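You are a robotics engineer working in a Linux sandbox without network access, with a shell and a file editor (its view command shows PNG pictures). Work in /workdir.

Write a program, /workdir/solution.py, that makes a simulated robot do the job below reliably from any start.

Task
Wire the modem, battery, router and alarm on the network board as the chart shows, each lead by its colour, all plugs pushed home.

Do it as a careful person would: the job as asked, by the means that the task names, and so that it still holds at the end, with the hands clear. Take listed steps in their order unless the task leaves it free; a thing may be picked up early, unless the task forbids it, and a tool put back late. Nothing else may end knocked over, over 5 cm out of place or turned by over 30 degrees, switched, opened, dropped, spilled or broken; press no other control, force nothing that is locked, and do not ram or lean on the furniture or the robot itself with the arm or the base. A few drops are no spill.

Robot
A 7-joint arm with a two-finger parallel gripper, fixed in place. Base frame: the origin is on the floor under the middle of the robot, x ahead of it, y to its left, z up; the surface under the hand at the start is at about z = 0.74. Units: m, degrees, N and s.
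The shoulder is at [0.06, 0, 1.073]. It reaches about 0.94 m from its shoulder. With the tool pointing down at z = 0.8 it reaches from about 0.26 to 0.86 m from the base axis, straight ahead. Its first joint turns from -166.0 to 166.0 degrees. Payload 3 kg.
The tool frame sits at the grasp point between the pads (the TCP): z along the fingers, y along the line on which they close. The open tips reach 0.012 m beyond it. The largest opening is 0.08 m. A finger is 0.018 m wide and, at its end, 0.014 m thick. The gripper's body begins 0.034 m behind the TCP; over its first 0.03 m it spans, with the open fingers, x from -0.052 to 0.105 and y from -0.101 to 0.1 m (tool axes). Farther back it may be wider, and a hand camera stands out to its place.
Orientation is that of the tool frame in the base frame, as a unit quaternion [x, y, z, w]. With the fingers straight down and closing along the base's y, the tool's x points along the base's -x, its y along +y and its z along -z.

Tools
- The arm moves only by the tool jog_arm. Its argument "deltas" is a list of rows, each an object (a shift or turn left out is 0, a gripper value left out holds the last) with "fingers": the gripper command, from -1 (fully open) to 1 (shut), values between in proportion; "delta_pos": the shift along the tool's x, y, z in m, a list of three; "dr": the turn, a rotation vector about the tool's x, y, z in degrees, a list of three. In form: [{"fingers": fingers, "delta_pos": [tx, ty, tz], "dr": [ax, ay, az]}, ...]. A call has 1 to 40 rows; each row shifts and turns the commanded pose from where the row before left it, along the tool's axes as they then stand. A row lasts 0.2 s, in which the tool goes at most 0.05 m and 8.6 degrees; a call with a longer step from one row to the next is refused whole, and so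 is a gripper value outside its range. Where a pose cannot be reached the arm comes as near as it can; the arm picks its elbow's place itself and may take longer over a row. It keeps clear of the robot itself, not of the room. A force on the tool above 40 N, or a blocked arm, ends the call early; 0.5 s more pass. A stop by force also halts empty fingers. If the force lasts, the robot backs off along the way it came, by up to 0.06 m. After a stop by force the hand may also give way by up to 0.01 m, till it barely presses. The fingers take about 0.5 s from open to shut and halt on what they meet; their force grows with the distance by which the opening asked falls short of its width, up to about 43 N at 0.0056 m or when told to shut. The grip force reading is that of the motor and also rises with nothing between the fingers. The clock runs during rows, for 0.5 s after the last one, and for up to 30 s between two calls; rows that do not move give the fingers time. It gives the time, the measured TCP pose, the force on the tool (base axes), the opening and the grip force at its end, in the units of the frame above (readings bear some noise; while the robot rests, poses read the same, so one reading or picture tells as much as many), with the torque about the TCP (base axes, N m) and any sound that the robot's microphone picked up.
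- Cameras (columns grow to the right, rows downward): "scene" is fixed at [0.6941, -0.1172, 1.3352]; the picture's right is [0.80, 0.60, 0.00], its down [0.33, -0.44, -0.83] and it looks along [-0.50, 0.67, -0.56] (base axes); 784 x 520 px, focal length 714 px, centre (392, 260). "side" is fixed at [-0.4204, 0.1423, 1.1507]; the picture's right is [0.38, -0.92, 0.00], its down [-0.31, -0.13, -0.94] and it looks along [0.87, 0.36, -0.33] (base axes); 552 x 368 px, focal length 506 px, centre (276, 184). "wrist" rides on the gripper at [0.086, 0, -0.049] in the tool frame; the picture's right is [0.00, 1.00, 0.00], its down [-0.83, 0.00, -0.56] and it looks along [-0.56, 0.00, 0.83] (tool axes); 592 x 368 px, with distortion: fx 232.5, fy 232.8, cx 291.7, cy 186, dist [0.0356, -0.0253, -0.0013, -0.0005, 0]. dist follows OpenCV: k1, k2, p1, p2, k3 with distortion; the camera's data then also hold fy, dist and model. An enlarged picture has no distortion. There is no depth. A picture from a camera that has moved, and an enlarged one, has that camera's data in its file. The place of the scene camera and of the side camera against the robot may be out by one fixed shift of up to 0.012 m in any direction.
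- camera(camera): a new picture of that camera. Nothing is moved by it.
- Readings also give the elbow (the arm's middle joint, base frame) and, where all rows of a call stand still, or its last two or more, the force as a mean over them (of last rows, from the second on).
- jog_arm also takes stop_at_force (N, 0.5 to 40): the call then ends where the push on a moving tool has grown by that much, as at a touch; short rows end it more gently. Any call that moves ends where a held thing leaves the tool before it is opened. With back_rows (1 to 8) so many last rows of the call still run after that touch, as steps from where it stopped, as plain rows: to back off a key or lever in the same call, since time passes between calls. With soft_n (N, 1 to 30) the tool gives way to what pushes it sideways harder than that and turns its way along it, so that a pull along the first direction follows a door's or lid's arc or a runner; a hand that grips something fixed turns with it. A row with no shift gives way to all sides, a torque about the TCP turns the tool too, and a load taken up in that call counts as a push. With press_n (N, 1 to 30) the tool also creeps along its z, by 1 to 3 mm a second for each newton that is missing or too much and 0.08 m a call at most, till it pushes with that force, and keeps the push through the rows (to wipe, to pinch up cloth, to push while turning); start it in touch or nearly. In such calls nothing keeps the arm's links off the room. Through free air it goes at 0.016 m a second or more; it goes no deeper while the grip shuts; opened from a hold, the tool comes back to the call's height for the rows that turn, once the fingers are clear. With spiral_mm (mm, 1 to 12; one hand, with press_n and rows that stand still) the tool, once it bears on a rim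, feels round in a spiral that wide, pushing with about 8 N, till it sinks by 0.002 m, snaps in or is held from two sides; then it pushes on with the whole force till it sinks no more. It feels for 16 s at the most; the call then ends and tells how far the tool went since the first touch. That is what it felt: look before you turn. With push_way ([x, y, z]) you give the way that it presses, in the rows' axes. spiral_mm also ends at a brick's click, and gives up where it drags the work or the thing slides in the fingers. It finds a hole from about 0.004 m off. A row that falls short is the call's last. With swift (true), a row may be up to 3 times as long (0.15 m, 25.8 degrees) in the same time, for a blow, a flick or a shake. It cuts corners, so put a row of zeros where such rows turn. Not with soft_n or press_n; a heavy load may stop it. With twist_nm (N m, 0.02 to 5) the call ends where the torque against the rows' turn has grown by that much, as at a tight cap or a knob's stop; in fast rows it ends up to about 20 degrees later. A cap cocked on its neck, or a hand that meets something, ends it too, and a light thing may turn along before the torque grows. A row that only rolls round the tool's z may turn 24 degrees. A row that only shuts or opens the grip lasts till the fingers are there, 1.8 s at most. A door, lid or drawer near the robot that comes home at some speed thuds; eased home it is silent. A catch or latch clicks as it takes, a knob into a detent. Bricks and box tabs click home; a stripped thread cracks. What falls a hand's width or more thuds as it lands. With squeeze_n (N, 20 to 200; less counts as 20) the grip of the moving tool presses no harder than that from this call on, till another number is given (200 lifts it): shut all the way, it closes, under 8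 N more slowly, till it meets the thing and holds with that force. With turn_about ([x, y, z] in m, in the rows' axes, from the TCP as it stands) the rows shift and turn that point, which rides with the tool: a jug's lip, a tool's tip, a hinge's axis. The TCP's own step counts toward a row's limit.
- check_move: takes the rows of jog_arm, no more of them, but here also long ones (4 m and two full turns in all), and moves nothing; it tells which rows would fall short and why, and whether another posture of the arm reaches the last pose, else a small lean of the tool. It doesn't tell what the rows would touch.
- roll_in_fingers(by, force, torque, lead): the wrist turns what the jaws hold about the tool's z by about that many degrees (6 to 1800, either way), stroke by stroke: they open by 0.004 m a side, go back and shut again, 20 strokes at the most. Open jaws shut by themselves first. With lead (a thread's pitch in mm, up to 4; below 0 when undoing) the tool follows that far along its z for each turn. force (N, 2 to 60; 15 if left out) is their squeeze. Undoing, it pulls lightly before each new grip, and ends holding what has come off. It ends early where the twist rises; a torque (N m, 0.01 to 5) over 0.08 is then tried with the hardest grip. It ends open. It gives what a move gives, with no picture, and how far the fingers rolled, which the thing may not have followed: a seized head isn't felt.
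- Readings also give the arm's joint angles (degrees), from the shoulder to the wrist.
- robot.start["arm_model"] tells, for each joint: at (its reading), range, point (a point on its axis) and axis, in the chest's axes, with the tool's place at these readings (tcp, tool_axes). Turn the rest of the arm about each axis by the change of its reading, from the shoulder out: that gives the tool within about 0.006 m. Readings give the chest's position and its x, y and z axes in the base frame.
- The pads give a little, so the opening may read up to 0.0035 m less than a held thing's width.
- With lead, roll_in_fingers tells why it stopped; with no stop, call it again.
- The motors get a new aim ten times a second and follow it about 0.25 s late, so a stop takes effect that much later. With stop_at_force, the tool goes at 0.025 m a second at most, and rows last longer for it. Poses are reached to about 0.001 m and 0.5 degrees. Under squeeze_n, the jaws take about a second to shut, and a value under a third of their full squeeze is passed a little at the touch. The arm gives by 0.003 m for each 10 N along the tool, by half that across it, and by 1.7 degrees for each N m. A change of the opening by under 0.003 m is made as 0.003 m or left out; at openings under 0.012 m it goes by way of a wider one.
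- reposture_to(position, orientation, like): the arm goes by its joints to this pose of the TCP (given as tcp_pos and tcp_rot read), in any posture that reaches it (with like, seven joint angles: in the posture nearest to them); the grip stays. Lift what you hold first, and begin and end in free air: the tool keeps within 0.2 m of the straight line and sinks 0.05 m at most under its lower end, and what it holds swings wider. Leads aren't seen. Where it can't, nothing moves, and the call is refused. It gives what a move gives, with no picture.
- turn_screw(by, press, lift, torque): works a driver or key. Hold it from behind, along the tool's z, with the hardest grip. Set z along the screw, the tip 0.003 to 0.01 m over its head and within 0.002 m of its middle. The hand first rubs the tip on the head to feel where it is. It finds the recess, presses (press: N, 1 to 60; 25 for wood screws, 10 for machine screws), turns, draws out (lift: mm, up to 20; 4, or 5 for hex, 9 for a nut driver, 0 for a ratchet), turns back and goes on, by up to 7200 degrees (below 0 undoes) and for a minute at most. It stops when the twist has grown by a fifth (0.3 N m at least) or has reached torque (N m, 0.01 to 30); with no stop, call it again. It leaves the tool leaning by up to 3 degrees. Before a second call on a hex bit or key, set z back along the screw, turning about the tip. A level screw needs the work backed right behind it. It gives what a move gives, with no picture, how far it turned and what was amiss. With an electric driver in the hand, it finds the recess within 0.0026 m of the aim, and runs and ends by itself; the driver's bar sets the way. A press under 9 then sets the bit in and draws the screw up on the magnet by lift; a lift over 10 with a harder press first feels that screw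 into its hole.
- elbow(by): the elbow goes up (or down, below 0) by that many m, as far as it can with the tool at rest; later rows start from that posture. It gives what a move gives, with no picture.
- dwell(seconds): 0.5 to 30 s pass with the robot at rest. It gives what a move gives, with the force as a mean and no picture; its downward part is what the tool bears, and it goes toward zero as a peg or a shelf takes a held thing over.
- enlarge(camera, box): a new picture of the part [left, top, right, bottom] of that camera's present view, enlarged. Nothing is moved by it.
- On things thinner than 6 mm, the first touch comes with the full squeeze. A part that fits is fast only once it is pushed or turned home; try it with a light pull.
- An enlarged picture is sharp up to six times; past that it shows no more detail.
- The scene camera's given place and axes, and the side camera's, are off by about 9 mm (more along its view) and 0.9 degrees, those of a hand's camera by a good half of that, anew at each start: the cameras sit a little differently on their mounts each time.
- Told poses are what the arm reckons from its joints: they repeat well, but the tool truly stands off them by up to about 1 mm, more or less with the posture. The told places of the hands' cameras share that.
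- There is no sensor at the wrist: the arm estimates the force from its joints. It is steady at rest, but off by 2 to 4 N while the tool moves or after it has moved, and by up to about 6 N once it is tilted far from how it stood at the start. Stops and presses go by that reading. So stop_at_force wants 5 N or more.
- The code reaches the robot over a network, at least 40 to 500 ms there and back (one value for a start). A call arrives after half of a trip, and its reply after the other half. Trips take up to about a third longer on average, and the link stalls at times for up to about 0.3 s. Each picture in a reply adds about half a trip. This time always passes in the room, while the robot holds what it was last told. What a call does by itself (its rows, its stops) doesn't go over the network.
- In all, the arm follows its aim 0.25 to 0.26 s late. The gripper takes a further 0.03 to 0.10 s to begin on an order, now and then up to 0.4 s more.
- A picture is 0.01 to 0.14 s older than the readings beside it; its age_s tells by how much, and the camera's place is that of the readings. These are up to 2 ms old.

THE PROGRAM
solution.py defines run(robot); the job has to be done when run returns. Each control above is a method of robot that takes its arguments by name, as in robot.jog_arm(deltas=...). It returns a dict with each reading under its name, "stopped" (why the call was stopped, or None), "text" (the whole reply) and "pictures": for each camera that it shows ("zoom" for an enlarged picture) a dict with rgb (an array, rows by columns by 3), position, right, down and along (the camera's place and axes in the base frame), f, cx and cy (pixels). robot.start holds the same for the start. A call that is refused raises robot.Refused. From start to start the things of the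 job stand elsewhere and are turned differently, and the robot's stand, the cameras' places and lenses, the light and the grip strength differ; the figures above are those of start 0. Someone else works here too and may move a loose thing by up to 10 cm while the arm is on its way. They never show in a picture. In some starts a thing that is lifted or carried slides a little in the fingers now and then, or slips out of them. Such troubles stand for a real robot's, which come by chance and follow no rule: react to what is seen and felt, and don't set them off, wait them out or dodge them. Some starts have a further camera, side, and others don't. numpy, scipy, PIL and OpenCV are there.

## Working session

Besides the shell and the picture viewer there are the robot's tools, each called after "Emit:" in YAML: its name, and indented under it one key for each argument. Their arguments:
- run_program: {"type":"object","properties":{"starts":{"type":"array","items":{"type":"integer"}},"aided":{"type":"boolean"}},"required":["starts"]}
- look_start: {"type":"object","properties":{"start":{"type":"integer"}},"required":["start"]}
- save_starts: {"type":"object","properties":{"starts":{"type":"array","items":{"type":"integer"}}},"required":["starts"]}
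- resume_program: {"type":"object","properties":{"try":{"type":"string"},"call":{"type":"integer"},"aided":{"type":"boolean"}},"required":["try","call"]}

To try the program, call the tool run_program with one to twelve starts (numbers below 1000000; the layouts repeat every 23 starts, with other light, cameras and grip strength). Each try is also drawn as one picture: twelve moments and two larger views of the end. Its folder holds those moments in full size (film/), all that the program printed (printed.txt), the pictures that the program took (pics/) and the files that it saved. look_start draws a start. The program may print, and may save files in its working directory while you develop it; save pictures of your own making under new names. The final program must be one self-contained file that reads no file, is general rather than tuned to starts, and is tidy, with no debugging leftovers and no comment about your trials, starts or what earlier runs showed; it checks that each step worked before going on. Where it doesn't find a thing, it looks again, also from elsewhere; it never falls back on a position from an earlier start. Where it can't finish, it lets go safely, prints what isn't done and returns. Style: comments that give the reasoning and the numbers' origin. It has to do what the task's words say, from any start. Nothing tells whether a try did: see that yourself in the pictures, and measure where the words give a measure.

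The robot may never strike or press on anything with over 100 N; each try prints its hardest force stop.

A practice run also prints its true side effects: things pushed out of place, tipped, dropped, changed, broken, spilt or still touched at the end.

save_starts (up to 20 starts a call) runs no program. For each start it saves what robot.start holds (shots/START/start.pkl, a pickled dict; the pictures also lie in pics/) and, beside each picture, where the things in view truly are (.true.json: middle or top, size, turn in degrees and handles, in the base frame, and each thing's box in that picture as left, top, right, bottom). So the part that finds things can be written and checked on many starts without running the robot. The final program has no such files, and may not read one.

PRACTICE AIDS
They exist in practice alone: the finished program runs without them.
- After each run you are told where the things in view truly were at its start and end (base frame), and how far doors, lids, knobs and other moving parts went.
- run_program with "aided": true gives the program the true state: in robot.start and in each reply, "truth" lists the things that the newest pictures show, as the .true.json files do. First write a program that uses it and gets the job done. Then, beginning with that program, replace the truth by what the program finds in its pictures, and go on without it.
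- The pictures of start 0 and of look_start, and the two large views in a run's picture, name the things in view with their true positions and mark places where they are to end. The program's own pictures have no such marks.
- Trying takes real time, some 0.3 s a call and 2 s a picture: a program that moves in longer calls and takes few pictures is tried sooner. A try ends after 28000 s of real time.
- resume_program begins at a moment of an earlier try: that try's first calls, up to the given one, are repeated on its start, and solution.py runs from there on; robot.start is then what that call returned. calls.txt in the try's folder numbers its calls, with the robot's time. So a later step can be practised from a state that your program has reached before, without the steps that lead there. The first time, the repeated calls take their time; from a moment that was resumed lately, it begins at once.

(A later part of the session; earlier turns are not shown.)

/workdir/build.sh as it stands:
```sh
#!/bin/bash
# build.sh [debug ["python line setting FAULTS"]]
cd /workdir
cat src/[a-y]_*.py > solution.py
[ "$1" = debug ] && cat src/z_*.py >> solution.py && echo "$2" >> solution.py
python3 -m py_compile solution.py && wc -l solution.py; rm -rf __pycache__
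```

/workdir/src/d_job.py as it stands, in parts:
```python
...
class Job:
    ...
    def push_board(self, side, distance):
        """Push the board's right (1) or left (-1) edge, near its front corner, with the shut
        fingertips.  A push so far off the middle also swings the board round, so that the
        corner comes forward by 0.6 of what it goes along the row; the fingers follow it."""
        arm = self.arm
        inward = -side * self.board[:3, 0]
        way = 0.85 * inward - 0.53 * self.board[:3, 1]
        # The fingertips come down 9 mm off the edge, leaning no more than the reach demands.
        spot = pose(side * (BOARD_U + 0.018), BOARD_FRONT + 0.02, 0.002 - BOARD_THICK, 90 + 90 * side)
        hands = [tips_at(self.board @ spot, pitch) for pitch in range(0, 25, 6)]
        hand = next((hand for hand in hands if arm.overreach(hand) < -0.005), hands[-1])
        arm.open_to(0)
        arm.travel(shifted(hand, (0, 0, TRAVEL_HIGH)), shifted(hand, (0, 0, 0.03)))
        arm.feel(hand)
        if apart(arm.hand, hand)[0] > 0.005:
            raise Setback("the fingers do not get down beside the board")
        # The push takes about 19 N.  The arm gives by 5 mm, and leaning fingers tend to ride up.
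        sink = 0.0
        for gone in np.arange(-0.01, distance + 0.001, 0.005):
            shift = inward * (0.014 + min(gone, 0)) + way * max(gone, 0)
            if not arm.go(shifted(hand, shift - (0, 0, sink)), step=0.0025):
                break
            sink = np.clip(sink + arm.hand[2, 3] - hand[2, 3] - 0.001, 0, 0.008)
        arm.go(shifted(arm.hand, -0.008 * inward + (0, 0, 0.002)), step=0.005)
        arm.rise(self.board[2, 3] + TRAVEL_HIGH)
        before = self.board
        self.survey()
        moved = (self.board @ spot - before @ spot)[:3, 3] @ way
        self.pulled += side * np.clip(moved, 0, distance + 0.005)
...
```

```bash
cd /workdir && grep -E "push|board pic" runs/012_start30/dbg.txt | cut -c1-130
```

```text
   board pic1 [425.9 585.6 752.    0.1] score 0.87 ([0.425, 0.542, 0.766], 1.0)
   board pic2 [427.2 586.2 752.    0.5] score 0.89 ([0.425, 0.542, 0.766], 1.0)
   board pic12 [424.9 588.  752.6   0.6] score 0.92 ([0.425, 0.542, 0.766], 1.0)
>push_board call#26 t=40.0 [1, 0.04]
      push [ 346.3 -194.9   13.4] [0.  0.  1.1] [0.05, -0.08, -0.17] None
      push [ 345.7 -195.3    5.2] [-0.1  1.3 -0.3] [-0.08, -0.05, 0.02] None
      push [ 341.7 -195.2    5.1] [ 0.6 -0.1 -0.2] [-0.08, 0.09, -0.11] None
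      push [ 338.4 -195.9    4.2] [ 2.4 -0.9 -1.3] [0.16, -0.14, -0.27] None
      push [ 336.5 -197.4    6.8] [12.2  0.6 -0.4] [0.02, -0.05, -0.32] None
      push [ 334.2 -198.8    8.4] [17.   4.2  1.9] [0.08, -0.06, -0.24] None
      push [ 331.3 -201.8    8.4] [18.2  3.9  9.1] [0.0, -0.01, -0.21] None
      push [ 328.5 -203.9    8.1] [20.5  3.2 11.2] [0.11, 0.08, -0.28] None
      push [ 323.6 -206.8    7.7] [21.6  3.9  8.2] [0.01, 0.12, -0.3] None
      push [ 319.4 -209.4    7.6] [21.4  3.5  9.5] [0.01, 0.18, -0.35] None
      push [ 315.4 -211.4    7.5] [20.4  2.8  9.6] [0.09, 0.09, -0.32] None
      push [ 310.6 -214.5    7.6] [21.4  3.9 10.3] [0.0, 0.18, -0.35] None
      push [ 306.9 -216.8    7.7] [21.8  4.4  6.9] [0.1, -0.04, -0.33] None
      push [ 314.8 -218.7   11.4] [-1.9  1.   0.1] [-0.13, -0.16, 0.09] None
   board pic13 [403.8 586.7 752.6  -2.4] score 0.94 ([0.403, 0.541, 0.766], -2.0)
>push_board call#45 t=77.0 [-1, 0.04]
      push [-348.5 -196.5    9.2] [-0.9  0.7 -0.2] [-0.11, -0.26, -0.04] None
      push [-347.8 -196.5    1.6] [-0.1  1.  -0.3] [-0.18, 0.05, -0.27] None
      push [-344.6 -196.2    1.7] [-0.4  0.1  0.8] [-0.03, -0.04, -0.34] None
      push [-339.2 -196.8    1.4] [-0.6  0.6 -0.3] [-0.13, -0.12, -0.28] None
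      push [-337.4 -196.7    1.6] [-10.5  -1.5   0.4] [-0.06, 0.05, -0.28] None
      push [-335.1 -198.6    2.2] [-15.    0.8   1.9] [-0.03, 0.04, -0.18] None
      push [-331.7 -201.1    3.2] [-18.3  -0.4   3.1] [-0.06, -0.07, -0.17] None
      push [-328.  -203.1    2.6] [-19.7   1.7   4.8] [-0.26, -0.03, -0.17] None
      push [-326.7 -203.7    3. ] [-2.9 -1.2 -0.4] [-0.01, -0.12, -0.22] stopped in row 2: the force on the tool passed its limit 
      push [-334.6 -203.3    4.2] [ 0.2 -0.2  0. ] [0.0, 0.01, -0.27] None
   board pic14 [412.9 587.1 752.6  -1.4] score 0.93 ([0.411, 0.54, 0.766], -1.0)
>push_board call#60 t=105.4 [1, 0.04]
      push [ 346.3 -195.6    9.5] [-0.8  0.7  0. ] [-0.11, -0.15, 0.08] None
      push [ 346.4 -195.6    1.1] [ 1.  -1.2  1.5] [0.05, 0.08, 0.0] None
      push [ 342.4 -195.1    2.2] [ 0.4  0.2 -0.7] [0.06, 0.04, -0.08] None
      push [ 338.4 -195.5    1.8] [ 4.4  1.  -1.3] [-0.03, 0.03, -0.18] None
      push [ 337.6 -196.9    3.4] [14.1  0.5 -0.1] [0.06, 0.12, -0.22] None
      push [ 333.8 -199.1    4.7] [16.5  3.3  0.2] [-0.12, 0.18, -0.19] None
      push [ 330.2 -202.     5.1] [16.5  3.   0.9] [-0.13, 0.07, -0.19] None
      push [ 326.5 -204.8    5.1] [17.   0.8  2.4] [0.08, 0.05, -0.23] None
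      push [ 323.2 -207.     4.9] [20.7  1.   3.9] [0.16, 0.26, -0.27] None
      push [ 318.9 -210.1    4.6] [18.8  0.7  4.8] [0.18, 0.09, -0.32] None
      push [ 315.4 -212.1    4. ] [19.7  1.8  4.9] [-0.02, -0.01, -0.44] None
      push [ 311.1 -215.4    3.9] [19.1  2.8  3.7] [0.04, 0.02, -0.48] None
      push [ 307.1 -218.3    3.6] [21.3  1.9  3.3] [0.17, 0.09, -0.38] None
      push [ 314.4 -219.2    3.7] [-0.9  0.2  1. ] [0.06, -0.18, -0.1] None
   board pic15 [391.4 583.9 752.6  -4.6] score 0.95 ([0.388, 0.538, 0.766], -4.0)
   board pic16 [391.2 584.2 752.6  -4.6] score 0.95 ([0.388, 0.538, 0.766], -4.0)
>push_board call#83 t=145.2 [-1, 0.04]
      push [-348.5 -195.3   10.5] [0.7 1.2 1. ] [-0.11, -0.15, -0.01] None
      push [-348.3 -195.2    2.8] [-0.1  0.1  0.4] [-0.05, -0.35, 0.1] None
      push [-344.4 -196.     3. ] [-2.3  0.4 -1. ] [-0.04, -0.5, 0.08] None
      push [-339.8 -195.8    2.8] [-2.3  0.2 -1.4] [0.06, -0.4, 0.0] None
      push [-338.4 -195.5    3. ] [-12.5  -0.2  -2.2] [0.1, -0.21, -0.07] None
      push [-336.  -197.6    3.7] [-15.9  -1.1   4.8] [0.06, -0.18, -0.18] None
      push [-332.1 -200.1    3.8] [-17.    0.1   4.2] [0.03, -0.17, -0.01] None
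      push [-328.1 -202.7    3.5] [-18.7   0.3   5.5] [0.01, -0.2, -0.04] None
      push [-323.8 -205.9    2.5] [-1.   0.8  1.9] [-0.06, -0.21, -0.11] stopped in row 3: the force on the tool passed its limit 
      push [-331.8 -204.9    4.7] [ 0.2 -1.2 -2.2] [0.14, -0.06, 0.0] None
   board pic17 [401.5 582.7 752.6  -3.3] score 0.95 ([0.398, 0.536, 0.766], -3.0)
```

```bash
cd /workdir && sed -i 's/if not arm.go(shifted(hand, shift - (0, 0, sink)), step=0.0025):/if not arm.go(shifted(hand, shift - (0, 0, sink)), step=0.001):/' src/d_job.py && ./build.sh debug 'def _work(self):
    self.survey()
    for side in (1, -1, 1, -1, 1, -1):
        try: self.push_board(side, 0.04)
        except Setback: pass
Job.work = _work'
```

```text
1198 solution.py
```

Emit:
run_program:
  starts: [30,9]

```text
start 30: the program ran to its end; ended at 295 s after 146 calls; force stops 1, the hardest at 40 N; side effects: none; picture: runs/013_start30/film.png
truly, at the start (base frame, m): red lead middle [0.425, 0.547, 0.754]; red network plug middle [0.162, 0.544, 0.758], turned 91.0 degrees; red network plug middle [0.689, 0.55, 0.758], turned -89.0 degrees; black lead middle [0.346, 0.498, 0.754]; black power plug middle [0.209, 0.497, 0.758], turned 91.0 degrees; black power plug middle [0.483, 0.5, 0.758], turned -89.0 degrees; blue lead middle [0.486, 0.452, 0.755]; blue network plug middle [0.298, 0.45, 0.758], turned 91.0 degrees; blue network plug middle [0.675, 0.454, 0.758], turned -89.0 degrees; white lead middle [0.407, 0.403, 0.754]; white power plug middle [0.26, 0.401, 0.758], turned 91.0 degrees; white power plug middle [0.554, 0.404, 0.758], turned -89.0 degrees
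truly, at the end (base frame, m): red lead middle [0.419, 0.54, 0.754]; red network plug middle [0.156, 0.541, 0.758], turned 90.0 degrees; red network plug middle [0.683, 0.54, 0.758], turned -89.0 degrees; black lead middle [0.338, 0.492, 0.754]; black power plug middle [0.201, 0.494, 0.758], turned 89.0 degrees; black power plug middle [0.475, 0.489, 0.758], turned -91.0 degrees; blue lead middle [0.481, 0.446, 0.755]; blue network plug middle [0.293, 0.444, 0.758], turned 91.0 degrees; blue network plug middle [0.67, 0.446, 0.758], turned -90.0 degrees; white lead middle [0.401, 0.396, 0.754]; white power plug middle [0.254, 0.397, 0.758], turned 90.0 degrees; white power plug middle [0.548, 0.395, 0.758], turned -90.0 degrees; network board middle [0.411, 0.534, 0.766], turned -1.0 degrees
Not done: the black plug in modem POWER, the black plug in battery OUT A, the white plug in battery OUT B, the white plug in router POWER, the red plu

start 9: the program ran to its end; ended at 228 s after 136 calls; force stops 2, the hardest at 40 N; side effects: none; picture: runs/013_start9/film.png
truly, at the start (base frame, m): red lead middle [0.435, 0.543, 0.754]; red network plug middle [0.172, 0.546, 0.758], turned 89.0 degrees; red network plug middle [0.699, 0.54, 0.758], turned -91.0 degrees; black lead middle [0.355, 0.496, 0.754]; black power plug middle [0.218, 0.497, 0.758], turned 89.0 degrees; black power plug middle [0.492, 0.494, 0.758], turned -91.0 degrees; blue lead middle [0.494, 0.446, 0.755]; blue network plug middle [0.306, 0.448, 0.758], turned 89.0 degrees; blue network plug middle [0.683, 0.444, 0.758], turned -91.0 degrees; white lead middle [0.414, 0.399, 0.754]; white power plug middle [0.267, 0.401, 0.758], turned 89.0 degrees; white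 power plug middle [0.561, 0.397, 0.758], turned -91.0 degrees
truly, at the end (base frame, m): red lead middle [0.422, 0.537, 0.754]; red network plug middle [0.159, 0.55, 0.758], turned 87.0 degrees; red network plug middle [0.685, 0.525, 0.758], turned -93.0 degrees; black lead middle [0.337, 0.492, 0.754]; black power plug middle [0.201, 0.503, 0.758], turned 85.0 degrees; black power plug middle [0.474, 0.483, 0.758], turned -93.0 degrees; blue lead middle [0.481, 0.44, 0.755]; blue network plug middle [0.292, 0.446, 0.758], turned 89.0 degrees; blue network plug middle [0.669, 0.433, 0.758], turned -93.0 degrees; white lead middle [0.4, 0.394, 0.754]; white power plug middle [0.253, 0.402, 0.758], turned 87.0 degrees; white power plug middle [0.546, 0.387, 0.758], turned -93.0 degrees; network board middle [0.409, 0.532, 0.766], turned -4.0 degrees
Not done: the black plug in modem POWER, the black plug in battery OUT A, the white plug in battery OUT B, the white plug in router POWER, the red plu
```

```bash
cd /workdir && grep -E "stopped in|board pic|>push" runs/013_start*/dbg.txt | grep -v jog | cut -c18-130
```

```text
dbg.txt:   board pic1 [425.9 586.  752.    0.1] score 0.87 
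dbg.txt:   board pic2 [429.  586.3 752.    0.3] score 0.89 
dbg.txt:   board pic12 [424.6 588.  752.7   0.6] score 0.92 
dbg.txt:>push_board call#25 t=37.1 [1, 0.04]
dbg.txt:   board pic13 [403.8 587.8 752.7  -2.3] score 0.94 
dbg.txt:>push_board call#45 t=82.0 [-1, 0.04]
dbg.txt:   board pic14 [425.9 585.7 752.7   0.9] score 0.93 
dbg.txt:   board pic15 [426.7 586.5 752.7   0.9] score 0.93 
dbg.txt:>push_board call#67 t=128.2 [1, 0.04]
dbg.txt:   board pic16 [405.2 584.7 752.7  -1.9] score 0.94 
dbg.txt:>push_board call#87 t=172.4 [-1, 0.04]
dbg.txt:      push [-330.  -198.4    3.3] [-1.8  0.   0.1] [-0.05, -0.23, -0.01] stopped in row 5: the force on t
dbg.txt:   board pic17 [411.7 585.4 752.7  -1.1] score 0.94 
dbg.txt:>push_board call#101 t=202.4 [1, 0.04]
dbg.txt:   board pic18 [389.8 583.9 752.7  -4.2] score 0.95 
dbg.txt:   board pic19 [389.9 583.3 752.7  -4.2] score 0.95 
dbg.txt:>push_board call#123 t=248.2 [-1, 0.04]
dbg.txt:   board pic20 [411.8 580.  752.7  -1.2] score 0.94 
dbg.txt:   board pic21 [411.9 580.8 752.7  -1.3] score 0.94 
bg.txt:   board pic1 [441.7 578.3 752.    0.1] score 0.90 
bg.txt:   board pic2 [442.9 585.6 752.   -0.2] score 0.95 
bg.txt:   board pic12 [436.4 582.7 751.7  -0.8] score 0.95 
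bg.txt:>push_board call#26 t=27.6 [1, 0.04]
bg.txt:   board pic13 [416.6 584.2 751.7  -3.4] score 0.96 
bg.txt:>push_board call#45 t=64.5 [-1, 0.04]
bg.txt:   board pic14 [440.5 580.5 751.7  -0.3] score 0.94 
bg.txt:   board pic15 [439.6 579.3 751.7  -0.2] score 0.95 
bg.txt:>push_board call#68 t=102.5 [1, 0.04]
bg.txt:   board pic16 [420.5 579.9 751.7  -3. ] score 0.96 
bg.txt:>push_board call#88 t=140.2 [-1, 0.04]
bg.txt:      push [-333.9 -198.6    4.6] [-0.3  0.7  0.2] [-0.17, 0.11, -0.21] stopped in row 5: the force on the
bg.txt:   board pic17 [425.6 579.7 751.7  -2.4] score 0.95 
bg.txt:>push_board call#101 t=163.9 [1, 0.04]
bg.txt:   board pic18 [405.2 578.6 751.7  -5.2] score 0.96 
bg.txt:>push_board call#121 t=200.6 [-1, 0.04]
bg.txt:      push [-328.8 -200.7    2.7] [-0.6  1.2 -1.3] [-0.2, 0.11, -0.14] stopped in row 2: the force on the 
bg.txt:   board pic19 [413.6 577.4 751.7  -4.2] score 0.96 
```

```bash
cd /workdir && sed -i 's/step=0.001):\n                break/X/; s/for pitch in range(0, 25, 6)\]/for pitch in (12, 18, 24)]/; s/if not arm.go(shifted(hand, shift - (0, 0, sink)), step=0.001):/if not arm.go(shifted(hand, shift - (0, 0, sink)), step=0.002):/' src/d_job.py && ./build.sh debug 'def _work(self):
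    self.survey()
    for side in (1, -1, 1, -1, 1, -1, 1, -1):
        try: self.push_board(side, 0.04)
        except Setback: pass
Job.work = _work'
```

```text
1198 solution.py
```

Emit:
run_program:
  starts: [30,9]
  aided: true

```text
start 30: the program ran to its end; ended at 311 s after 167 calls; force stops 4, the hardest at 40 N; side effects: none; picture: runs/014_start30/film.png
truly, at the start (base frame, m): red lead middle [0.425, 0.547, 0.754]; red network plug middle [0.162, 0.544, 0.758], turned 91.0 degrees; red network plug middle [0.689, 0.55, 0.758], turned -89.0 degrees; black lead middle [0.346, 0.498, 0.754]; black power plug middle [0.209, 0.497, 0.758], turned 91.0 degrees; black power plug middle [0.483, 0.5, 0.758], turned -89.0 degrees; blue lead middle [0.486, 0.452, 0.755]; blue network plug middle [0.298, 0.45, 0.758], turned 91.0 degrees; blue network plug middle [0.675, 0.454, 0.758], turned -89.0 degrees; white lead middle [0.407, 0.403, 0.754]; white power plug middle [0.26, 0.401, 0.758], turned 91.0 degrees; white power plug middle [0.554, 0.404, 0.758], turned -89.0 degrees
truly, at the end (base frame, m): red lead middle [0.384, 0.544, 0.754]; red network plug middle [0.121, 0.565, 0.758], turned 86.0 degrees; red network plug middle [0.646, 0.523, 0.758], turned -94.0 degrees; black lead middle [0.295, 0.503, 0.754]; black power plug middle [0.159, 0.518, 0.758], turned 84.0 degrees; black power plug middle [0.431, 0.488, 0.758], turned -96.0 degrees; blue lead middle [0.439, 0.447, 0.755]; blue network plug middle [0.251, 0.458, 0.758], turned 87.0 degrees; blue network plug middle [0.627, 0.432, 0.758], turned -94.0 degrees; white lead middle [0.351, 0.403, 0.754]; white power plug middle [0.205, 0.416, 0.758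], turned 85.0 degrees; white power plug middle [0.498, 0.39, 0.758], turned -95.0 degrees; network board middle [0.366, 0.538, 0.766], turned -7.0 degrees
Not done: the black plug in modem POWER, the black plug in battery OUT A, the white plug in battery OUT B, the white plug in router POWER, the red plu

start 9: the program ran to its end; ended at 243 s after 161 calls; force stops 4, the hardest at 40 N; side effects: none; picture: runs/014_start9/film.png
truly, at the start (base frame, m): red lead middle [0.435, 0.543, 0.754]; red network plug middle [0.172, 0.546, 0.758], turned 89.0 degrees; red network plug middle [0.699, 0.54, 0.758], turned -91.0 degrees; black lead middle [0.355, 0.496, 0.754]; black power plug middle [0.218, 0.497, 0.758], turned 89.0 degrees; black power plug middle [0.492, 0.494, 0.758], turned -91.0 degrees; blue lead middle [0.494, 0.446, 0.755]; blue network plug middle [0.306, 0.448, 0.758], turned 89.0 degrees; blue network plug middle [0.683, 0.444, 0.758], turned -91.0 degrees; white lead middle [0.414, 0.399, 0.754]; white power plug middle [0.267, 0.401, 0.758], turned 89.0 degrees; white power plug middle [0.561, 0.397, 0.758], turned -91.0 degrees
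truly, at the end (base frame, m): red lead middle [0.394, 0.542, 0.754]; red network plug middle [0.132, 0.568, 0.758], turned 84.0 degrees; red network plug middle [0.656, 0.514, 0.758], turned -96.0 degrees; black lead middle [0.304, 0.502, 0.754]; black power plug middle [0.168, 0.521, 0.758], turned 82.0 degrees; black power plug middle [0.439, 0.484, 0.758], turned -98.0 degrees; blue lead middle [0.448, 0.445, 0.755]; blue network plug middle [0.26, 0.46, 0.758], turned 86.0 degrees; blue network plug middle [0.635, 0.425, 0.758], turned -97.0 degrees; white lead middle [0.36, 0.402, 0.754]; white power plug middle [0.214, 0.421, 0.758], turned 83.0 degrees; white power plug middle [0.506, 0.385, 0.758], turned -97.0 degrees; network board middle [0.379, 0.537, 0.766], turned -8.0 degrees
Not done: the black plug in modem POWER, the black plug in battery OUT A, the white plug in battery OUT B, the white plug in router POWER, the red plu
```

```bash
cd /workdir && grep -hE "stopped in|board pic|>push" runs/014_start*/dbg.txt | grep -v jog | cut -c1-100 | awk '!/board pic/{print} /board pic/{if(p!~/board pic/)print} {p=$0}' | paste - - | cut -c1-170; grep -A16 ">push.*-1" runs/014_start9/dbg.txt | head -16 | cut -c1-100
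```

```text
   board pic1 [425.9 586.  752.    0.1] score 0.87 ([0.425, 0.542, 0.766], 1.0)	>push_board call#25 t=37.4 [1, 0.04]
   board pic13 [400.8 586.9 752.   -2.9] score 0.94 ([0.401, 0.54, 0.766], -3.0)	>push_board call#47 t=78.6 [-1, 0.04]
      push [-326.5 -201.5    5.8] [1.1 0.3 1.4] [-0.11, -0.01, -0.21] stopped in row 3: the force on	   board pic15 [407.9 586.1 752.   -2. ] score 0.93 ([0.407, 0.54, 0.
>push_board call#61 t=107.2 [1, 0.04]	   board pic16 [386.  586.6 752.   -5.1] score 0.95 ([0.383, 0.54, 0.766], -5.0)
>push_board call#80 t=143.5 [-1, 0.04]	      push [-323.8 -203.4    6. ] [-0.8 -0.7 -0.1] [0.12, -0.13, -0.14] stopped in row 3: the force 
   board pic17 [395.2 586.3 752.   -4.1] score 0.95 ([0.392, 0.539, 0.766], -4.0)	>push_board call#95 t=173.2 [1, 0.04]
   board pic18 [372.2 587.2 752.   -6.9] score 0.95 ([0.368, 0.54, 0.766], -7.0)	>push_board call#116 t=211.9 [-1, 0.04]
      push [-320.5 -205.8    5.6] [-1.7  1.2 -0.4] [-0.28, -0.14, -0.02] stopped in row 3: the force	   board pic20 [383.7 586.6 752.   -5.5] score 0.95 ([0.379, 0.539, 0
>push_board call#132 t=242.7 [1, 0.04]	   board pic21 [361.4 587.6 752.   -8.4] score 0.95 ([0.356, 0.54, 0.766], -8.0)
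>push_board call#151 t=279.2 [-1, 0.04]	      push [-322.2 -205.6    5. ] [-0.5 -0.5 -0.4] [-0.12, -0.2, -0.02] stopped in row 3: the force 
   board pic22 [371.9 585.8 752.   -7. ] score 0.95 ([0.366, 0.538, 0.766], -7.0)	>push_board call#26 t=27.5 [1, 0.04]
   board pic13 [418.4 583.5 751.7  -3.4] score 0.96 ([0.415, 0.537, 0.766], -3.0)	>push_board call#46 t=59.2 [-1, 0.04]
      push [-327.7 -200.2    4.9] [ 0.1 -0.9 -1.9] [0.05, 0.31, -0.08] stopped in row 3: the force o	   board pic14 [427.1 583.9 751.7  -2.5] score 0.95 ([0.424, 0.537, 0
>push_board call#60 t=82.2 [1, 0.04]	   board pic15 [405.7 583.6 751.7  -5.1] score 0.96 ([0.401, 0.537, 0.766], -5.0)
>push_board call#79 t=111.8 [-1, 0.04]	      push [-327.5 -202.8    5.5] [0.7 1.9 0.2] [-0.27, 0.1, 0.03] stopped in row 3: the force on th
   board pic16 [414.  582.9 751.7  -4.3] score 0.96 ([0.41, 0.537, 0.766], -4.0)	>push_board call#93 t=135.0 [1, 0.04]
   board pic17 [392.3 582.9 751.7  -7. ] score 0.96 ([0.387, 0.537, 0.766], -7.0)	>push_board call#112 t=164.6 [-1, 0.04]
      push [-327.4 -200.9    5.7] [ 0.7  1.6 -0.3] [-0.21, 0.4, -0.04] stopped in row 3: the force o	   board pic18 [399.2 583.2 751.7  -6.1] score 0.96 ([0.395, 0.536, 0
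>push_board call#126 t=188.0 [1, 0.04]	   board pic19 [377.1 584.  751.7  -9.3] score 0.96 ([0.372, 0.538, 0.766], -9.0)
>push_board call#147 t=219.1 [-1, 0.04]	      push [-325.7 -202.6    5.6] [-1.3  1.1  0.6] [-0.21, 0.08, -0.02] stopped in row 3: the force 
   board pic21 [386.9 583.1 751.7  -8.3] score 0.96 ([0.379, 0.537, 0.766], -8.0)	
>push_board call#46 t=59.2 [-1, 0.04]
      push [-344.1 -195.5   10.4] [ 1.  -0.5 -0.3] [0.04, 0.22, 0.05] None
      push [-343.6 -195.5    2. ] [1.  0.5 0.7] [-0.08, 0.25, 0.04] None
      push [-339.5 -195.7    2.1] [ 0.3 -0.2 -0.4] [-0.04, 0.14, 0.0] None
      push [-339.3 -195.7    2.1] [-11.2  -0.4   0.6] [-0.03, 0.15, -0.02] None
      push [-336.7 -196.4    3.1] [-18.3  -1.9   6.7] [-0.13, 0.22, -0.17] None
      push [-333.3 -197.6    4.4] [-19.4   1.4   8.4] [-0.09, 0.33, -0.07] None
      push [-328.7 -199.9    4.8] [-20.5   2.7   8.5] [-0.08, 0.3, 0.0] None
   jog#56 {} tcp_pos: [0.0794, 0.4031, 0.7566] | force: [0.0, -0.9, -1.9] | finger_gap: 0.0 | stops 
      push [-327.7 -200.2    4.9] [ 0.1 -0.9 -1.9] [0.05, 0.31, -0.08] stopped in row 3: the force o
      push [-335.8 -200.1    7.2] [ 1.5 -0.6 -1.6] [0.12, 0.45, -0.02] None
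   board pic14 [427.1 583.9 751.7  -2.5] score 0.95 ([0.424, 0.537, 0.766], -2.0)
>push_board call#60 t=82.2 [1, 0.04]
      push [ 344.9 -194.3   11. ] [-0.4  0.8 -0.2] [-0.2, 0.3, -0.23] None
      push [ 344.9 -194.7    3.2] [-0.   0.6 -0.7] [-0.22, 0.19, -0.12] None
      push [ 340.6 -194.     2.9] [-0.   0.3 -0.7] [0.02, 0.23, -0.05] None
```

```bash
cd /workdir && ls && cat build.sh && wc -l src/*.py && cat src/a_model.py
```

```text
build.sh
dev
pics
runs
shots
solution.py
src
start0
view
#!/bin/bash
# build.sh [debug ["python line setting FAULTS"]]
cd /workdir
cat src/[a-y]_*.py > solution.py
[ "$1" = debug ] && cat src/z_*.py >> solution.py && echo "$2" >> solution.py
python3 -m py_compile solution.py && wc -l solution.py; rm -rf __pycache__
  131 src/a_model.py
  299 src/b_vision.py
  127 src/c_arm.py
  494 src/d_job.py
  103 src/z_debug.py
   38 src/z_faults.py
 1192 total
"""Wire the network board as its chart shows.

The hand camera finds the board and is calibrated on its sockets.  Then, plug by
plug: look over the board, take the plug by its flat sides, measure how it sits in
the fingers, sight its socket, and press it in till it snaps.

Frames (4x4 matrices; metres and degrees):
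  board  origin on the board's top under the middle of the boxes' front faces;
         u along the row from modem to alarm, v into the boxes, z up
  plug   origin in the middle of the body; x toward the nose, z toward the latch
  hand   origin at the TCP; x away from the hand camera, z toward the wrist, so that
         a plug is held with its axes along the hand's and the camera behind it
"""
import cv2
import numpy as np
from scipy.optimize import least_squares, minimize
from scipy.spatial.transform import Rotation
from scipy.stats import siegelslopes

# The sockets' places along the row, triangulated from hand camera pictures.
SOCKETS = {
    "modem LAN": -0.281, "modem POWER": -0.229,
    "battery OUT A": -0.138, "battery OUT B": -0.082,
    "router POWER": 0.007, "router WAN": 0.077, "router LAN": 0.147,
    "alarm LAN": 0.265,
}
# The chart, in the order of work.  The short power leads come first, because the long
# network leads sweep over the board as they bend.  Red lies in front of blue's sockets,
# so it precedes blue; the alarm, farthest from the arm, gets blue's nearest end.
CHART = {
    "black": ("modem POWER", "battery OUT A"),
    "white": ("battery OUT B", "router POWER"),
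    "red": ("modem LAN", "router WAN"),
    "blue": ("alarm LAN", "router LAN"),
}
ORDER = [(colour, socket) for colour, ends in CHART.items() for socket in ends]
NETWORK_LEADS = ("red", "blue")

TABLE_Z = 0.74  # from the task

# The board's build, measured in rectified hand camera pictures.
BOARD_THICK = 0.012
BOARD_U, BOARD_FRONT = 0.33, -0.215  # half its length; v of its front edge
BOXES = ((-0.315, -0.195), (-0.175, -0.045), (-0.025, 0.195), (0.215, 0.315))
BOX_DEPTH, BOX_HIGH = 0.11, 0.04
SOCKET_HIGH = 0.0212

# Both kinds of plug have a body of this length and height, and a 10 mm boot behind it.
BODY_HALF, AXIS_HIGH, BOOT = 0.013, 0.006, 0.010
CORD_THICK = 0.004

TIP = 0.012                          # the fingertips reach so far beyond the TCP
HAND_TO_TOOL = np.diag([-1.0, 1.0, -1.0, 1.0])


class Setback(Exception):
    """A step did not work; the work can go on after a new look."""


# ---------------------------------------------------------------- geometry

def pose(x=0.0, y=0.0, z=0.0, heading=0.0, roll=0.0, pitch=0.0):
    """A frame; a positive pitch lowers its x axis."""
    frame = np.eye(4)
    frame[:3, :3] = Rotation.from_euler("ZXY", [heading, roll, pitch], degrees=True).as_matrix()
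    frame[:3, 3] = x, y, z
    return frame


def numbers(frame):
    """The six arguments of pose().  The heading wraps at -80 degrees, in the gap of the
    last joint's range, so that turning from one heading to another never crosses it."""
    heading, roll, pitch = Rotation.from_matrix(frame[:3, :3]).as_euler("ZXY", degrees=True)
    return np.array([*frame[:3, 3], (heading + 80) % 360 - 80, roll, pitch])


def carry(frame, points):
    """Points given in a frame, in the frame's parent."""
    return np.asarray(points, float) @ frame[:3, :3].T + frame[:3, 3]


def shifted(frame, shift):
    moved = frame.copy()
    moved[:3, 3] += shift
    return moved


def apart(a, b):
    """Distance and angle between two frames."""
    turn = Rotation.from_matrix(a[:3, :3].T @ b[:3, :3]).magnitude()
    return np.linalg.norm(a[:3, 3] - b[:3, 3]), np.degrees(turn)


inverse = np.linalg.inv


def rounded_box(half, radius):
    """Points whose convex hull is a box with rounded edges."""
    ways = np.array([(i, j, k) for i in range(5) for j in range(5 - i) for k in [4 - i - j]], float)
    ways /= np.linalg.norm(ways, axis=1, keepdims=True)
    octant = np.array(half) - radius + radius * ways
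    signs = np.array([(i, j, k) for i in (-1, 1) for j in (-1, 1) for k in (-1, 1)])
    return (signs[:, None] * octant).reshape(-1, 3)


def cone(x0, r0, x1, r1):
    turn = np.linspace(0, 2 * np.pi, 24, endpoint=False)
    return np.vstack([np.c_[np.full(24, x), r * np.cos(turn), r * np.sin(turn)]
                      for x, r in ((x0, r0), (x1, r1))])


class Plug:
    """The shape of a lead's plugs and sockets, measured in enlarged pictures."""

    def __init__(self, colour):
        self.colour = colour
        self.network = colour in NETWORK_LEADS
        self.width = 0.015 if self.network else 0.012
        self.nose = 0.013 if self.network else 0.010
        self.axis = 0.0065 if self.network else 0.006  # over the body's underside
        rounding = 0.002 if self.network else 0.004
        back = -BODY_HALF - BOOT
        self.parts = [rounded_box((BODY_HALF, self.width / 2, self.axis), rounding),
                      cone(-BODY_HALF, 0.0039, back, 0.0027)]
        self.cord = cone(back + 0.001, 0.002, back - 0.008, 0.002)


def seat(socket, out=0.0):
    """A plug's frame on the board when it is in the socket, or so far short of home."""
    return pose(SOCKETS[socket], -BODY_HALF - out, SOCKET_HIGH, 90)
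```

```bash
cd /workdir && cat src/b_vision.py
```

```text
# ---------------------------------------------------------------- pictures

def told_frame(picture):
    """Where the camera is said to be: x right, y down, z along the view."""
    frame = np.eye(4)
    axes = np.column_stack([picture[name] for name in ("right", "down", "along")])
    frame[:3, :3] = Rotation.from_matrix(axes).as_matrix()
    frame[:3, 3] = picture["position"]
    return frame


class View:
    """An enlarged (so undistorted) picture; mount is the camera's true frame in the told one."""

    def __init__(self, picture, told, mount):
        self.rgb = np.ascontiguousarray(picture["rgb"])
        self.told = told
        self.frame = self.told @ mount
        self.f = picture["f"]
        self.centre = np.array([picture["cx"], picture["cy"]]) - 0.5  # pixel middles are whole

    def project(self, points, mount=None):
        seen = carry(inverse(self.frame if mount is None else self.told @ mount), points)
        return self.f * seen[..., :2] / np.maximum(seen[..., 2:], 1e-3) + self.centre

    def shows(self, pixels, margin=0):
        high, wide = self.rgb.shape[:2]
        return ((pixels >= margin) & (pixels <= np.array([wide, high]) - 1 - margin)).all(-1)

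    def sample(self, image, points):
        """The image's values at a grid of points in space, and which of them it shows."""
        pixels = self.project(points).astype(np.float32)
        values = cv2.remap(image, pixels, None, cv2.INTER_LINEAR, borderMode=cv2.BORDER_REPLICATE)
        return values, self.shows(pixels)

    def wood(self):
        """The board's colour in this light: the median of all that is tan."""
        pixels = self.rgb[::4, ::4].reshape(-1, 3).astype(np.float32)
        r, g, b = pixels.T
        tan = (r > 0.97 * g) & (r < 1.5 * g) & (b < 0.85 * g) & (g > 50)
        return np.median(pixels[tan] if tan.sum() > 100 else pixels, axis=0) + 1


def grid(frame, xs, ys, z=0.0):
    x, y = np.meshgrid(xs, ys)
    return carry(frame, np.stack([x, y, np.full_like(x, z)], -1))


def likeness(rgb, wood, colour):
    """About 1 on a lead of this colour and 0 on wood.  Divided by the wood's colour, the
    plastics read (0.9, 0.3, 0.4), (0.3, 0.6, 1.5), (1.2, 1.4, 2.0) and (0.25, 0.3, 0.4);
    differences between the channels ignore shadows on the wood."""
    r, g, b = np.moveaxis(rgb.astype(np.float32) / np.float32(wood), -1, 0)
    if colour == "red":
        return (r - g) / 0.55
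    if colour == "blue":
        return np.minimum((b - r) / 1.1, (1 - r) / 0.6)
    if colour == "white":
        return np.minimum((b - r) / 0.6, 2 * r - 1)
    return (1 - np.maximum(np.maximum(r, g), 0.5 * b)) / 0.7


# ---------------------------------------------------------------- the board

def board_pattern(u, v):
    """log(green/red) and log(blue/red) of the board's parts, less the wood's."""
    tints = ((0.17, 0.6), (0.32, 0.6), (0.2, 0.66), (0.15, 0.42))  # white, green, white, cream
    pattern = np.zeros(u.shape + (2,), np.float32)
    for (left, right), tint in zip(BOXES, tints):
        pattern[(u > left) & (u < right) & (v > 0) & (v < BOX_DEPTH)] = tint
    return pattern * np.float32([3, 1])  # green tells the ends apart, so it weighs more


def match_board(view, guess, span, turns):
    """The board's frame within span and the given turns of a guess, and the correlation."""
    rgb = cv2.GaussianBlur(view.rgb, (0, 0), 1.5).astype(np.float32) / view.wood() + 0.02
    tints = np.clip(np.log(rgb[..., 1:] / rgb[..., :1]), 0, [0.35, 0.65]).astype(np.float32)
    tints *= np.float32([3, 1])

    def footprints(frame, us, vs):
        # A box covers both its foot and its top; this strips off its slanting sides.
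        foot, shown = view.sample(tints, grid(frame, us, vs, 0.004))
        top, _ = view.sample(tints, grid(frame, us, vs, BOX_HIGH))
        return np.minimum(foot, top) * shown[..., None]

    def axes(step, more=0.0):
        return np.arange(-0.35 - more, 0.35 + more, step), np.arange(-0.09 - more, 0.13 + more, step)

    step = 0.005
    pattern = board_pattern(*np.meshgrid(*axes(step)))
    found = []
    for turn in turns:
        frame = guess @ pose(heading=turn)
        scores = cv2.matchTemplate(footprints(frame, *axes(step, span)), pattern, cv2.TM_CCOEFF_NORMED)
        _, score, _, (i, j) = cv2.minMaxLoc(scores)
        found.append((score, frame @ pose(i * step - span, j * step - span)))
    rough = max(found, key=lambda item: item[0])[1]

    fine = axes(0.002)
    pattern = cv2.GaussianBlur(board_pattern(*np.meshgrid(fine[0], fine[1])), (0, 0), 1.0)

    def moved(x):  # a degree moves the row's ends by 5 mm
        return rough @ pose(x[0] * 0.005, x[1] * 0.005, 0, x[2])

    def misfit(x):
        return -cv2.matchTemplate(footprints(moved(x), *fine), pattern, cv2.TM_CCOEFF_NORMED)[0, 0]

    best = minimize(misfit, np.zeros(3), method="Nelder-Mead", options={
        "initial_simplex": np.vstack([np.zeros(3), np.eye(3)]), "xatol": 0.05, "fatol": 1e-3})
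    return moved(best.x), -best.fun


def socket_point(board, socket):
    return carry(board, (SOCKETS[socket], 0, SOCKET_HIGH))


def match_sockets(view, board, sockets, span):
    """Sightings (view, socket, pixel) of the sockets that show as dark marks of the right
    shape, all shifted alike, by span at most, from where they are expected."""
    step, side = 0.00025, 0.010
    marks = np.arange(-40, 41) * step
    x, y = np.meshgrid(marks, marks)
    around = np.arange(-round((span + side) / step), round((span + side) / step) + 1) * step
    grey = np.log(view.rgb.mean(-1, dtype=np.float32) + 10)
    faces, scores = {}, {}
    for name in sockets:
        if not view.shows(view.project(socket_point(board, name)), 8):
            continue
        # Network sockets are 12.5 x 9 mm, power sockets 6.4 mm across.
        dark = (abs(x) < 0.00625) & (abs(y) < 0.0045) if "AN" in name else np.hypot(x, y) < 0.0032
        inner = slice(None) if "AN" in name else slice(12, -12)
        mark = cv2.GaussianBlur(-dark.astype(np.float32), (0, 0), 2)[inner, inner]
        faces[name] = board @ pose(SOCKETS[name], 0, SOCKET_HIGH, roll=90)
        flat, _ = view.sample(grey, grid(faces[name], around, around))
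        scores[name] = cv2.matchTemplate(flat[inner, inner], mark, cv2.TM_CCOEFF_NORMED)
    if not scores:
        return []
    slack = np.ones((25, 25), np.uint8)  # the shifts may differ by 3 mm
    votes = sum(cv2.dilate(np.maximum(score, 0), slack) ** 4 for score in scores.values())
    _, _, _, peak = cv2.minMaxLoc(cv2.GaussianBlur(votes, (0, 0), 4))
    near = np.zeros(votes.shape, np.uint8)
    cv2.circle(near, peak, 20, 1, -1)
    found = []
    for name, score in scores.items():
        _, best, _, (i, j) = cv2.minMaxLoc(score, near)
        pixel = view.project(carry(faces[name], (around[i + 40], around[j + 40], 0)))
        if best > 0.8 and view.shows(pixel, 8):
            found.append((view, name, pixel))
    return found


def fit_to_sockets(sightings, board, mount, calibrate):
    """Board frame (and, to calibrate, its height and the camera's mount) that best explain
    the sightings; also their root mean square miss, in metres at the sockets."""
    # How far each unknown is likely to be off (mm and degrees): the board's u, v and heading,
    # then its height, which the table's gives, and the mount, as the task states its errors.
    leeway = np.array([10, 10, 3, 0.3, 5, 5, 5, 0.6, 0.6, 0.6] if calibrate else [10, 10, 0.5])

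    def frames(x):
        x = np.r_[x, np.zeros(10 - len(x))]
        middle = pose(np.mean([SOCKETS[name] for _, name, _ in sightings]))
        return (board @ middle @ pose(x[0] / 1e3, x[1] / 1e3, x[3] / 1e3, x[2]) @ inverse(middle),
                mount @ pose(*x[4:7] / 1e3, *x[7:]))

    def misses(x):
        new_board, new_mount = frames(x)
        out = []
        for view, name, pixel in sightings:
            point = socket_point(new_board, name)
            scale = np.linalg.norm(point - view.frame[:3, 3]) / view.f
            out.append((view.project(point, new_mount) - pixel) * scale)
        return np.ravel(out)

    # A sighting is good to about 0.2 mm.
    best = least_squares(lambda x: np.r_[misses(x) / 0.0002, x / leeway], np.zeros(len(leeway)),
                         loss="soft_l1", f_scale=2)
    return (*frames(best.x), np.sqrt(np.mean(misses(best.x) ** 2)))


# ---------------------------------------------------------------- the plugs

MAP_STEP = 0.001


def lead_map(views, points, colour):
    """How much a grid of points looks like a lead, from 0 to 1.  Each place is compared
    with the wood around it, which takes out glare and the arm's shadow."""
    maps = []
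    for view in views:
        flat, shown = view.sample(view.rgb, points)
        wood = cv2.medianBlur(flat, 51).astype(np.float32) + 1
        maps.append(np.clip(likeness(flat, wood, colour) * 1.6 - 0.3, 0, 1) * shown)
    return np.max(maps, axis=0)


def spot_plugs(views, frame, plug, xs, ys):
    """(score, frame) of all that looks like such a plug lying on a frame's floor, best first."""
    low, middle, high = (lead_map(views, grid(frame, xs, ys, z), plug.colour)
                         for z in (0.003, AXIS_HIGH, 0.009))
    solid = np.minimum(low, high)  # a body fills both heights, a cord does not
    x, y = np.meshgrid(*[np.arange(-30, 31) * MAP_STEP] * 2)
    headings = np.arange(0, 360, 10)
    scores = []
    for heading in headings:
        along, across = carry(pose(heading=-heading), np.stack([x, y, 0 * x], -1))[..., :2].transpose(2, 0, 1)
        across = abs(across)

        def mean(image, region):
            return cv2.filter2D(image, -1, (region / region.sum()).astype(np.float32))

        body = mean(solid, (abs(along) < 0.012) & (across < plug.width / 2 - 0.001))
        beside = mean(solid, (abs(along) < 0.02) & (abs(across - plug.width / 2 - 0.004) < 0.002))
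        ahead = mean(solid, (along > 0.0155) & (along < 0.029) & (across < 0.005))
        boot = mean(middle, (along < -0.015) & (along > -0.029) & (across < 0.002))
        scores.append(body * (0.6 + 0.4 * boot) - 0.7 * beside - 0.4 * ahead)
    scores = np.array(scores)
    best = scores.max(0)
    found = []
    while True:
        _, score, _, (i, j) = cv2.minMaxLoc(best)
        if score < 0.3:
            return found
        found.append((score, frame @ pose(xs[i], ys[j], AXIS_HIGH, headings[scores[:, j, i].argmax()])))
        cv2.circle(best, (i, j), 30, 0, -1)


def outline(view, plug, frame, held):
    """Points of the plug's model on its silhouette, and their outward normals in the picture."""
    pixels = [view.project(carry(frame, part)).astype(np.float32) for part in plug.parts + [plug.cord]]
    rings = [cv2.convexHull(part, returnPoints=False)[:, 0] for part in pixels]
    points, normals = [], []
    for k, part in enumerate(plug.parts):
        ring = np.r_[rings[k], rings[k][0]]
        sides = np.diff(pixels[k][ring], axis=0)
        lengths = np.linalg.norm(sides, axis=1)
        ends = np.r_[0, np.cumsum(lengths)]
        for at in np.arange(0, ends[-1], ends[-1] / (90 if k == 0 else 40)):
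            i = min(np.searchsorted(ends, at, "right") - 1, len(sides) - 1)
            share = (at - ends[i]) / max(lengths[i], 1e-6)
            point = part[ring[i]] * (1 - share) + part[ring[i + 1]] * share
            pixel = tuple(map(float, pixels[k][ring[i]] + share * sides[i]))
            covered = any(cv2.pointPolygonTest(pixels[m][rings[m]], pixel, True) > -2
                          for m in range(len(pixels)) if m != k)
            # The pads sink into the sides that they hold, and hide their true edge.
            padded = held and k == 0 and abs(point[0]) < 0.0085 and abs(point[1]) > 0.004
            if not covered and not padded:
                points.append(point)
                normals.append(np.array([sides[i][1], -sides[i][0]]) / max(lengths[i], 1e-6))
    return np.array(points), np.array(normals)


def find_edges(view, image, pixels, normals, reach):
    """Where the image drops most along each normal, within reach pixels, and by how much."""
    steps = np.arange(-np.ceil(reach) - 2, np.ceil(reach) + 2.1, 0.5)
    lines = (pixels[:, None] + steps[:, None] * normals[:, None]).astype(np.float32)
    profile = cv2.remap(image, lines, None, cv2.INTER_LINEAR, borderMode=cv2.BORDER_REPLICATE)
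    drop = profile[:, :-8] - profile[:, 8:]  # over 4 pixels, outward
    steps = steps[4:-4]
    peak = (drop * np.exp(-0.5 * (steps / reach) ** 2)).argmax(1)
    strength = drop[np.arange(len(peak)), peak] * view.shows(pixels)
    weights = np.maximum(drop - 0.6 * strength[:, None], 0) * (abs(steps - steps[peak, None]) < 3)
    offsets = (weights * steps).sum(1) / (weights.sum(1) + 1e-9)
    return pixels + offsets[:, None] * normals, strength


def fit_plug(views, plug, guess, leeway, search, held=False):
    """Lay the plug's silhouettes on the edges of its colour, starting from a guess that may
    be off by leeway (mm and degrees, as in pose) and by search (m) in the pictures.
    Gives the frame and the share of the silhouettes that lies on an edge."""
    images = [cv2.GaussianBlur(likeness(view.rgb, view.wood(), plug.colour), (0, 0), 0.8) for view in views]
    leeway = np.array(leeway, float)
    x = np.zeros(6)

    def moved(x):
        return guess @ pose(*x[:3] / 1e3, *x[3:])

    for reach in np.geomspace(search, 0.0006, 8):
        matches, strength = [], []
        for view, image in zip(views, images):
            per_metre = view.f / carry(inverse(view.frame), guess[:3, 3])[2]
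            points, normals = outline(view, plug, moved(x), held)
            edges, drops = find_edges(view, image, view.project(carry(moved(x), points)), normals,
                                      reach * per_metre)
            matches.append((view, points, edges, normals / per_metre))
            strength += list(drops)
        trust = np.where(np.array(strength) > 0.1, np.minimum(np.array(strength) / 0.3, 1), 0)

        def gaps(x):
            return np.concatenate([((view.project(carry(moved(x), points)) - edges) * normals).sum(1)
                                   for view, points, edges, normals in matches])

        noise = max(0.00015, reach / 5)  # an edge is good to 0.15 mm once the search has narrowed
        for _ in range(3):
            gap = gaps(x) / noise
            slopes = np.array([(gaps(x + 0.01 * e) / noise - gap) / 0.01 for e in np.eye(6)]).T
            weighted = slopes.T * trust / (1 + (gap / 2) ** 2)
            x = x - np.linalg.solve(weighted @ slopes + np.diag(leeway ** -2), weighted @ gap + x / leeway ** 2)
    return moved(x), np.mean((trust > 0) & (abs(gaps(x)) < 0.0005))
```

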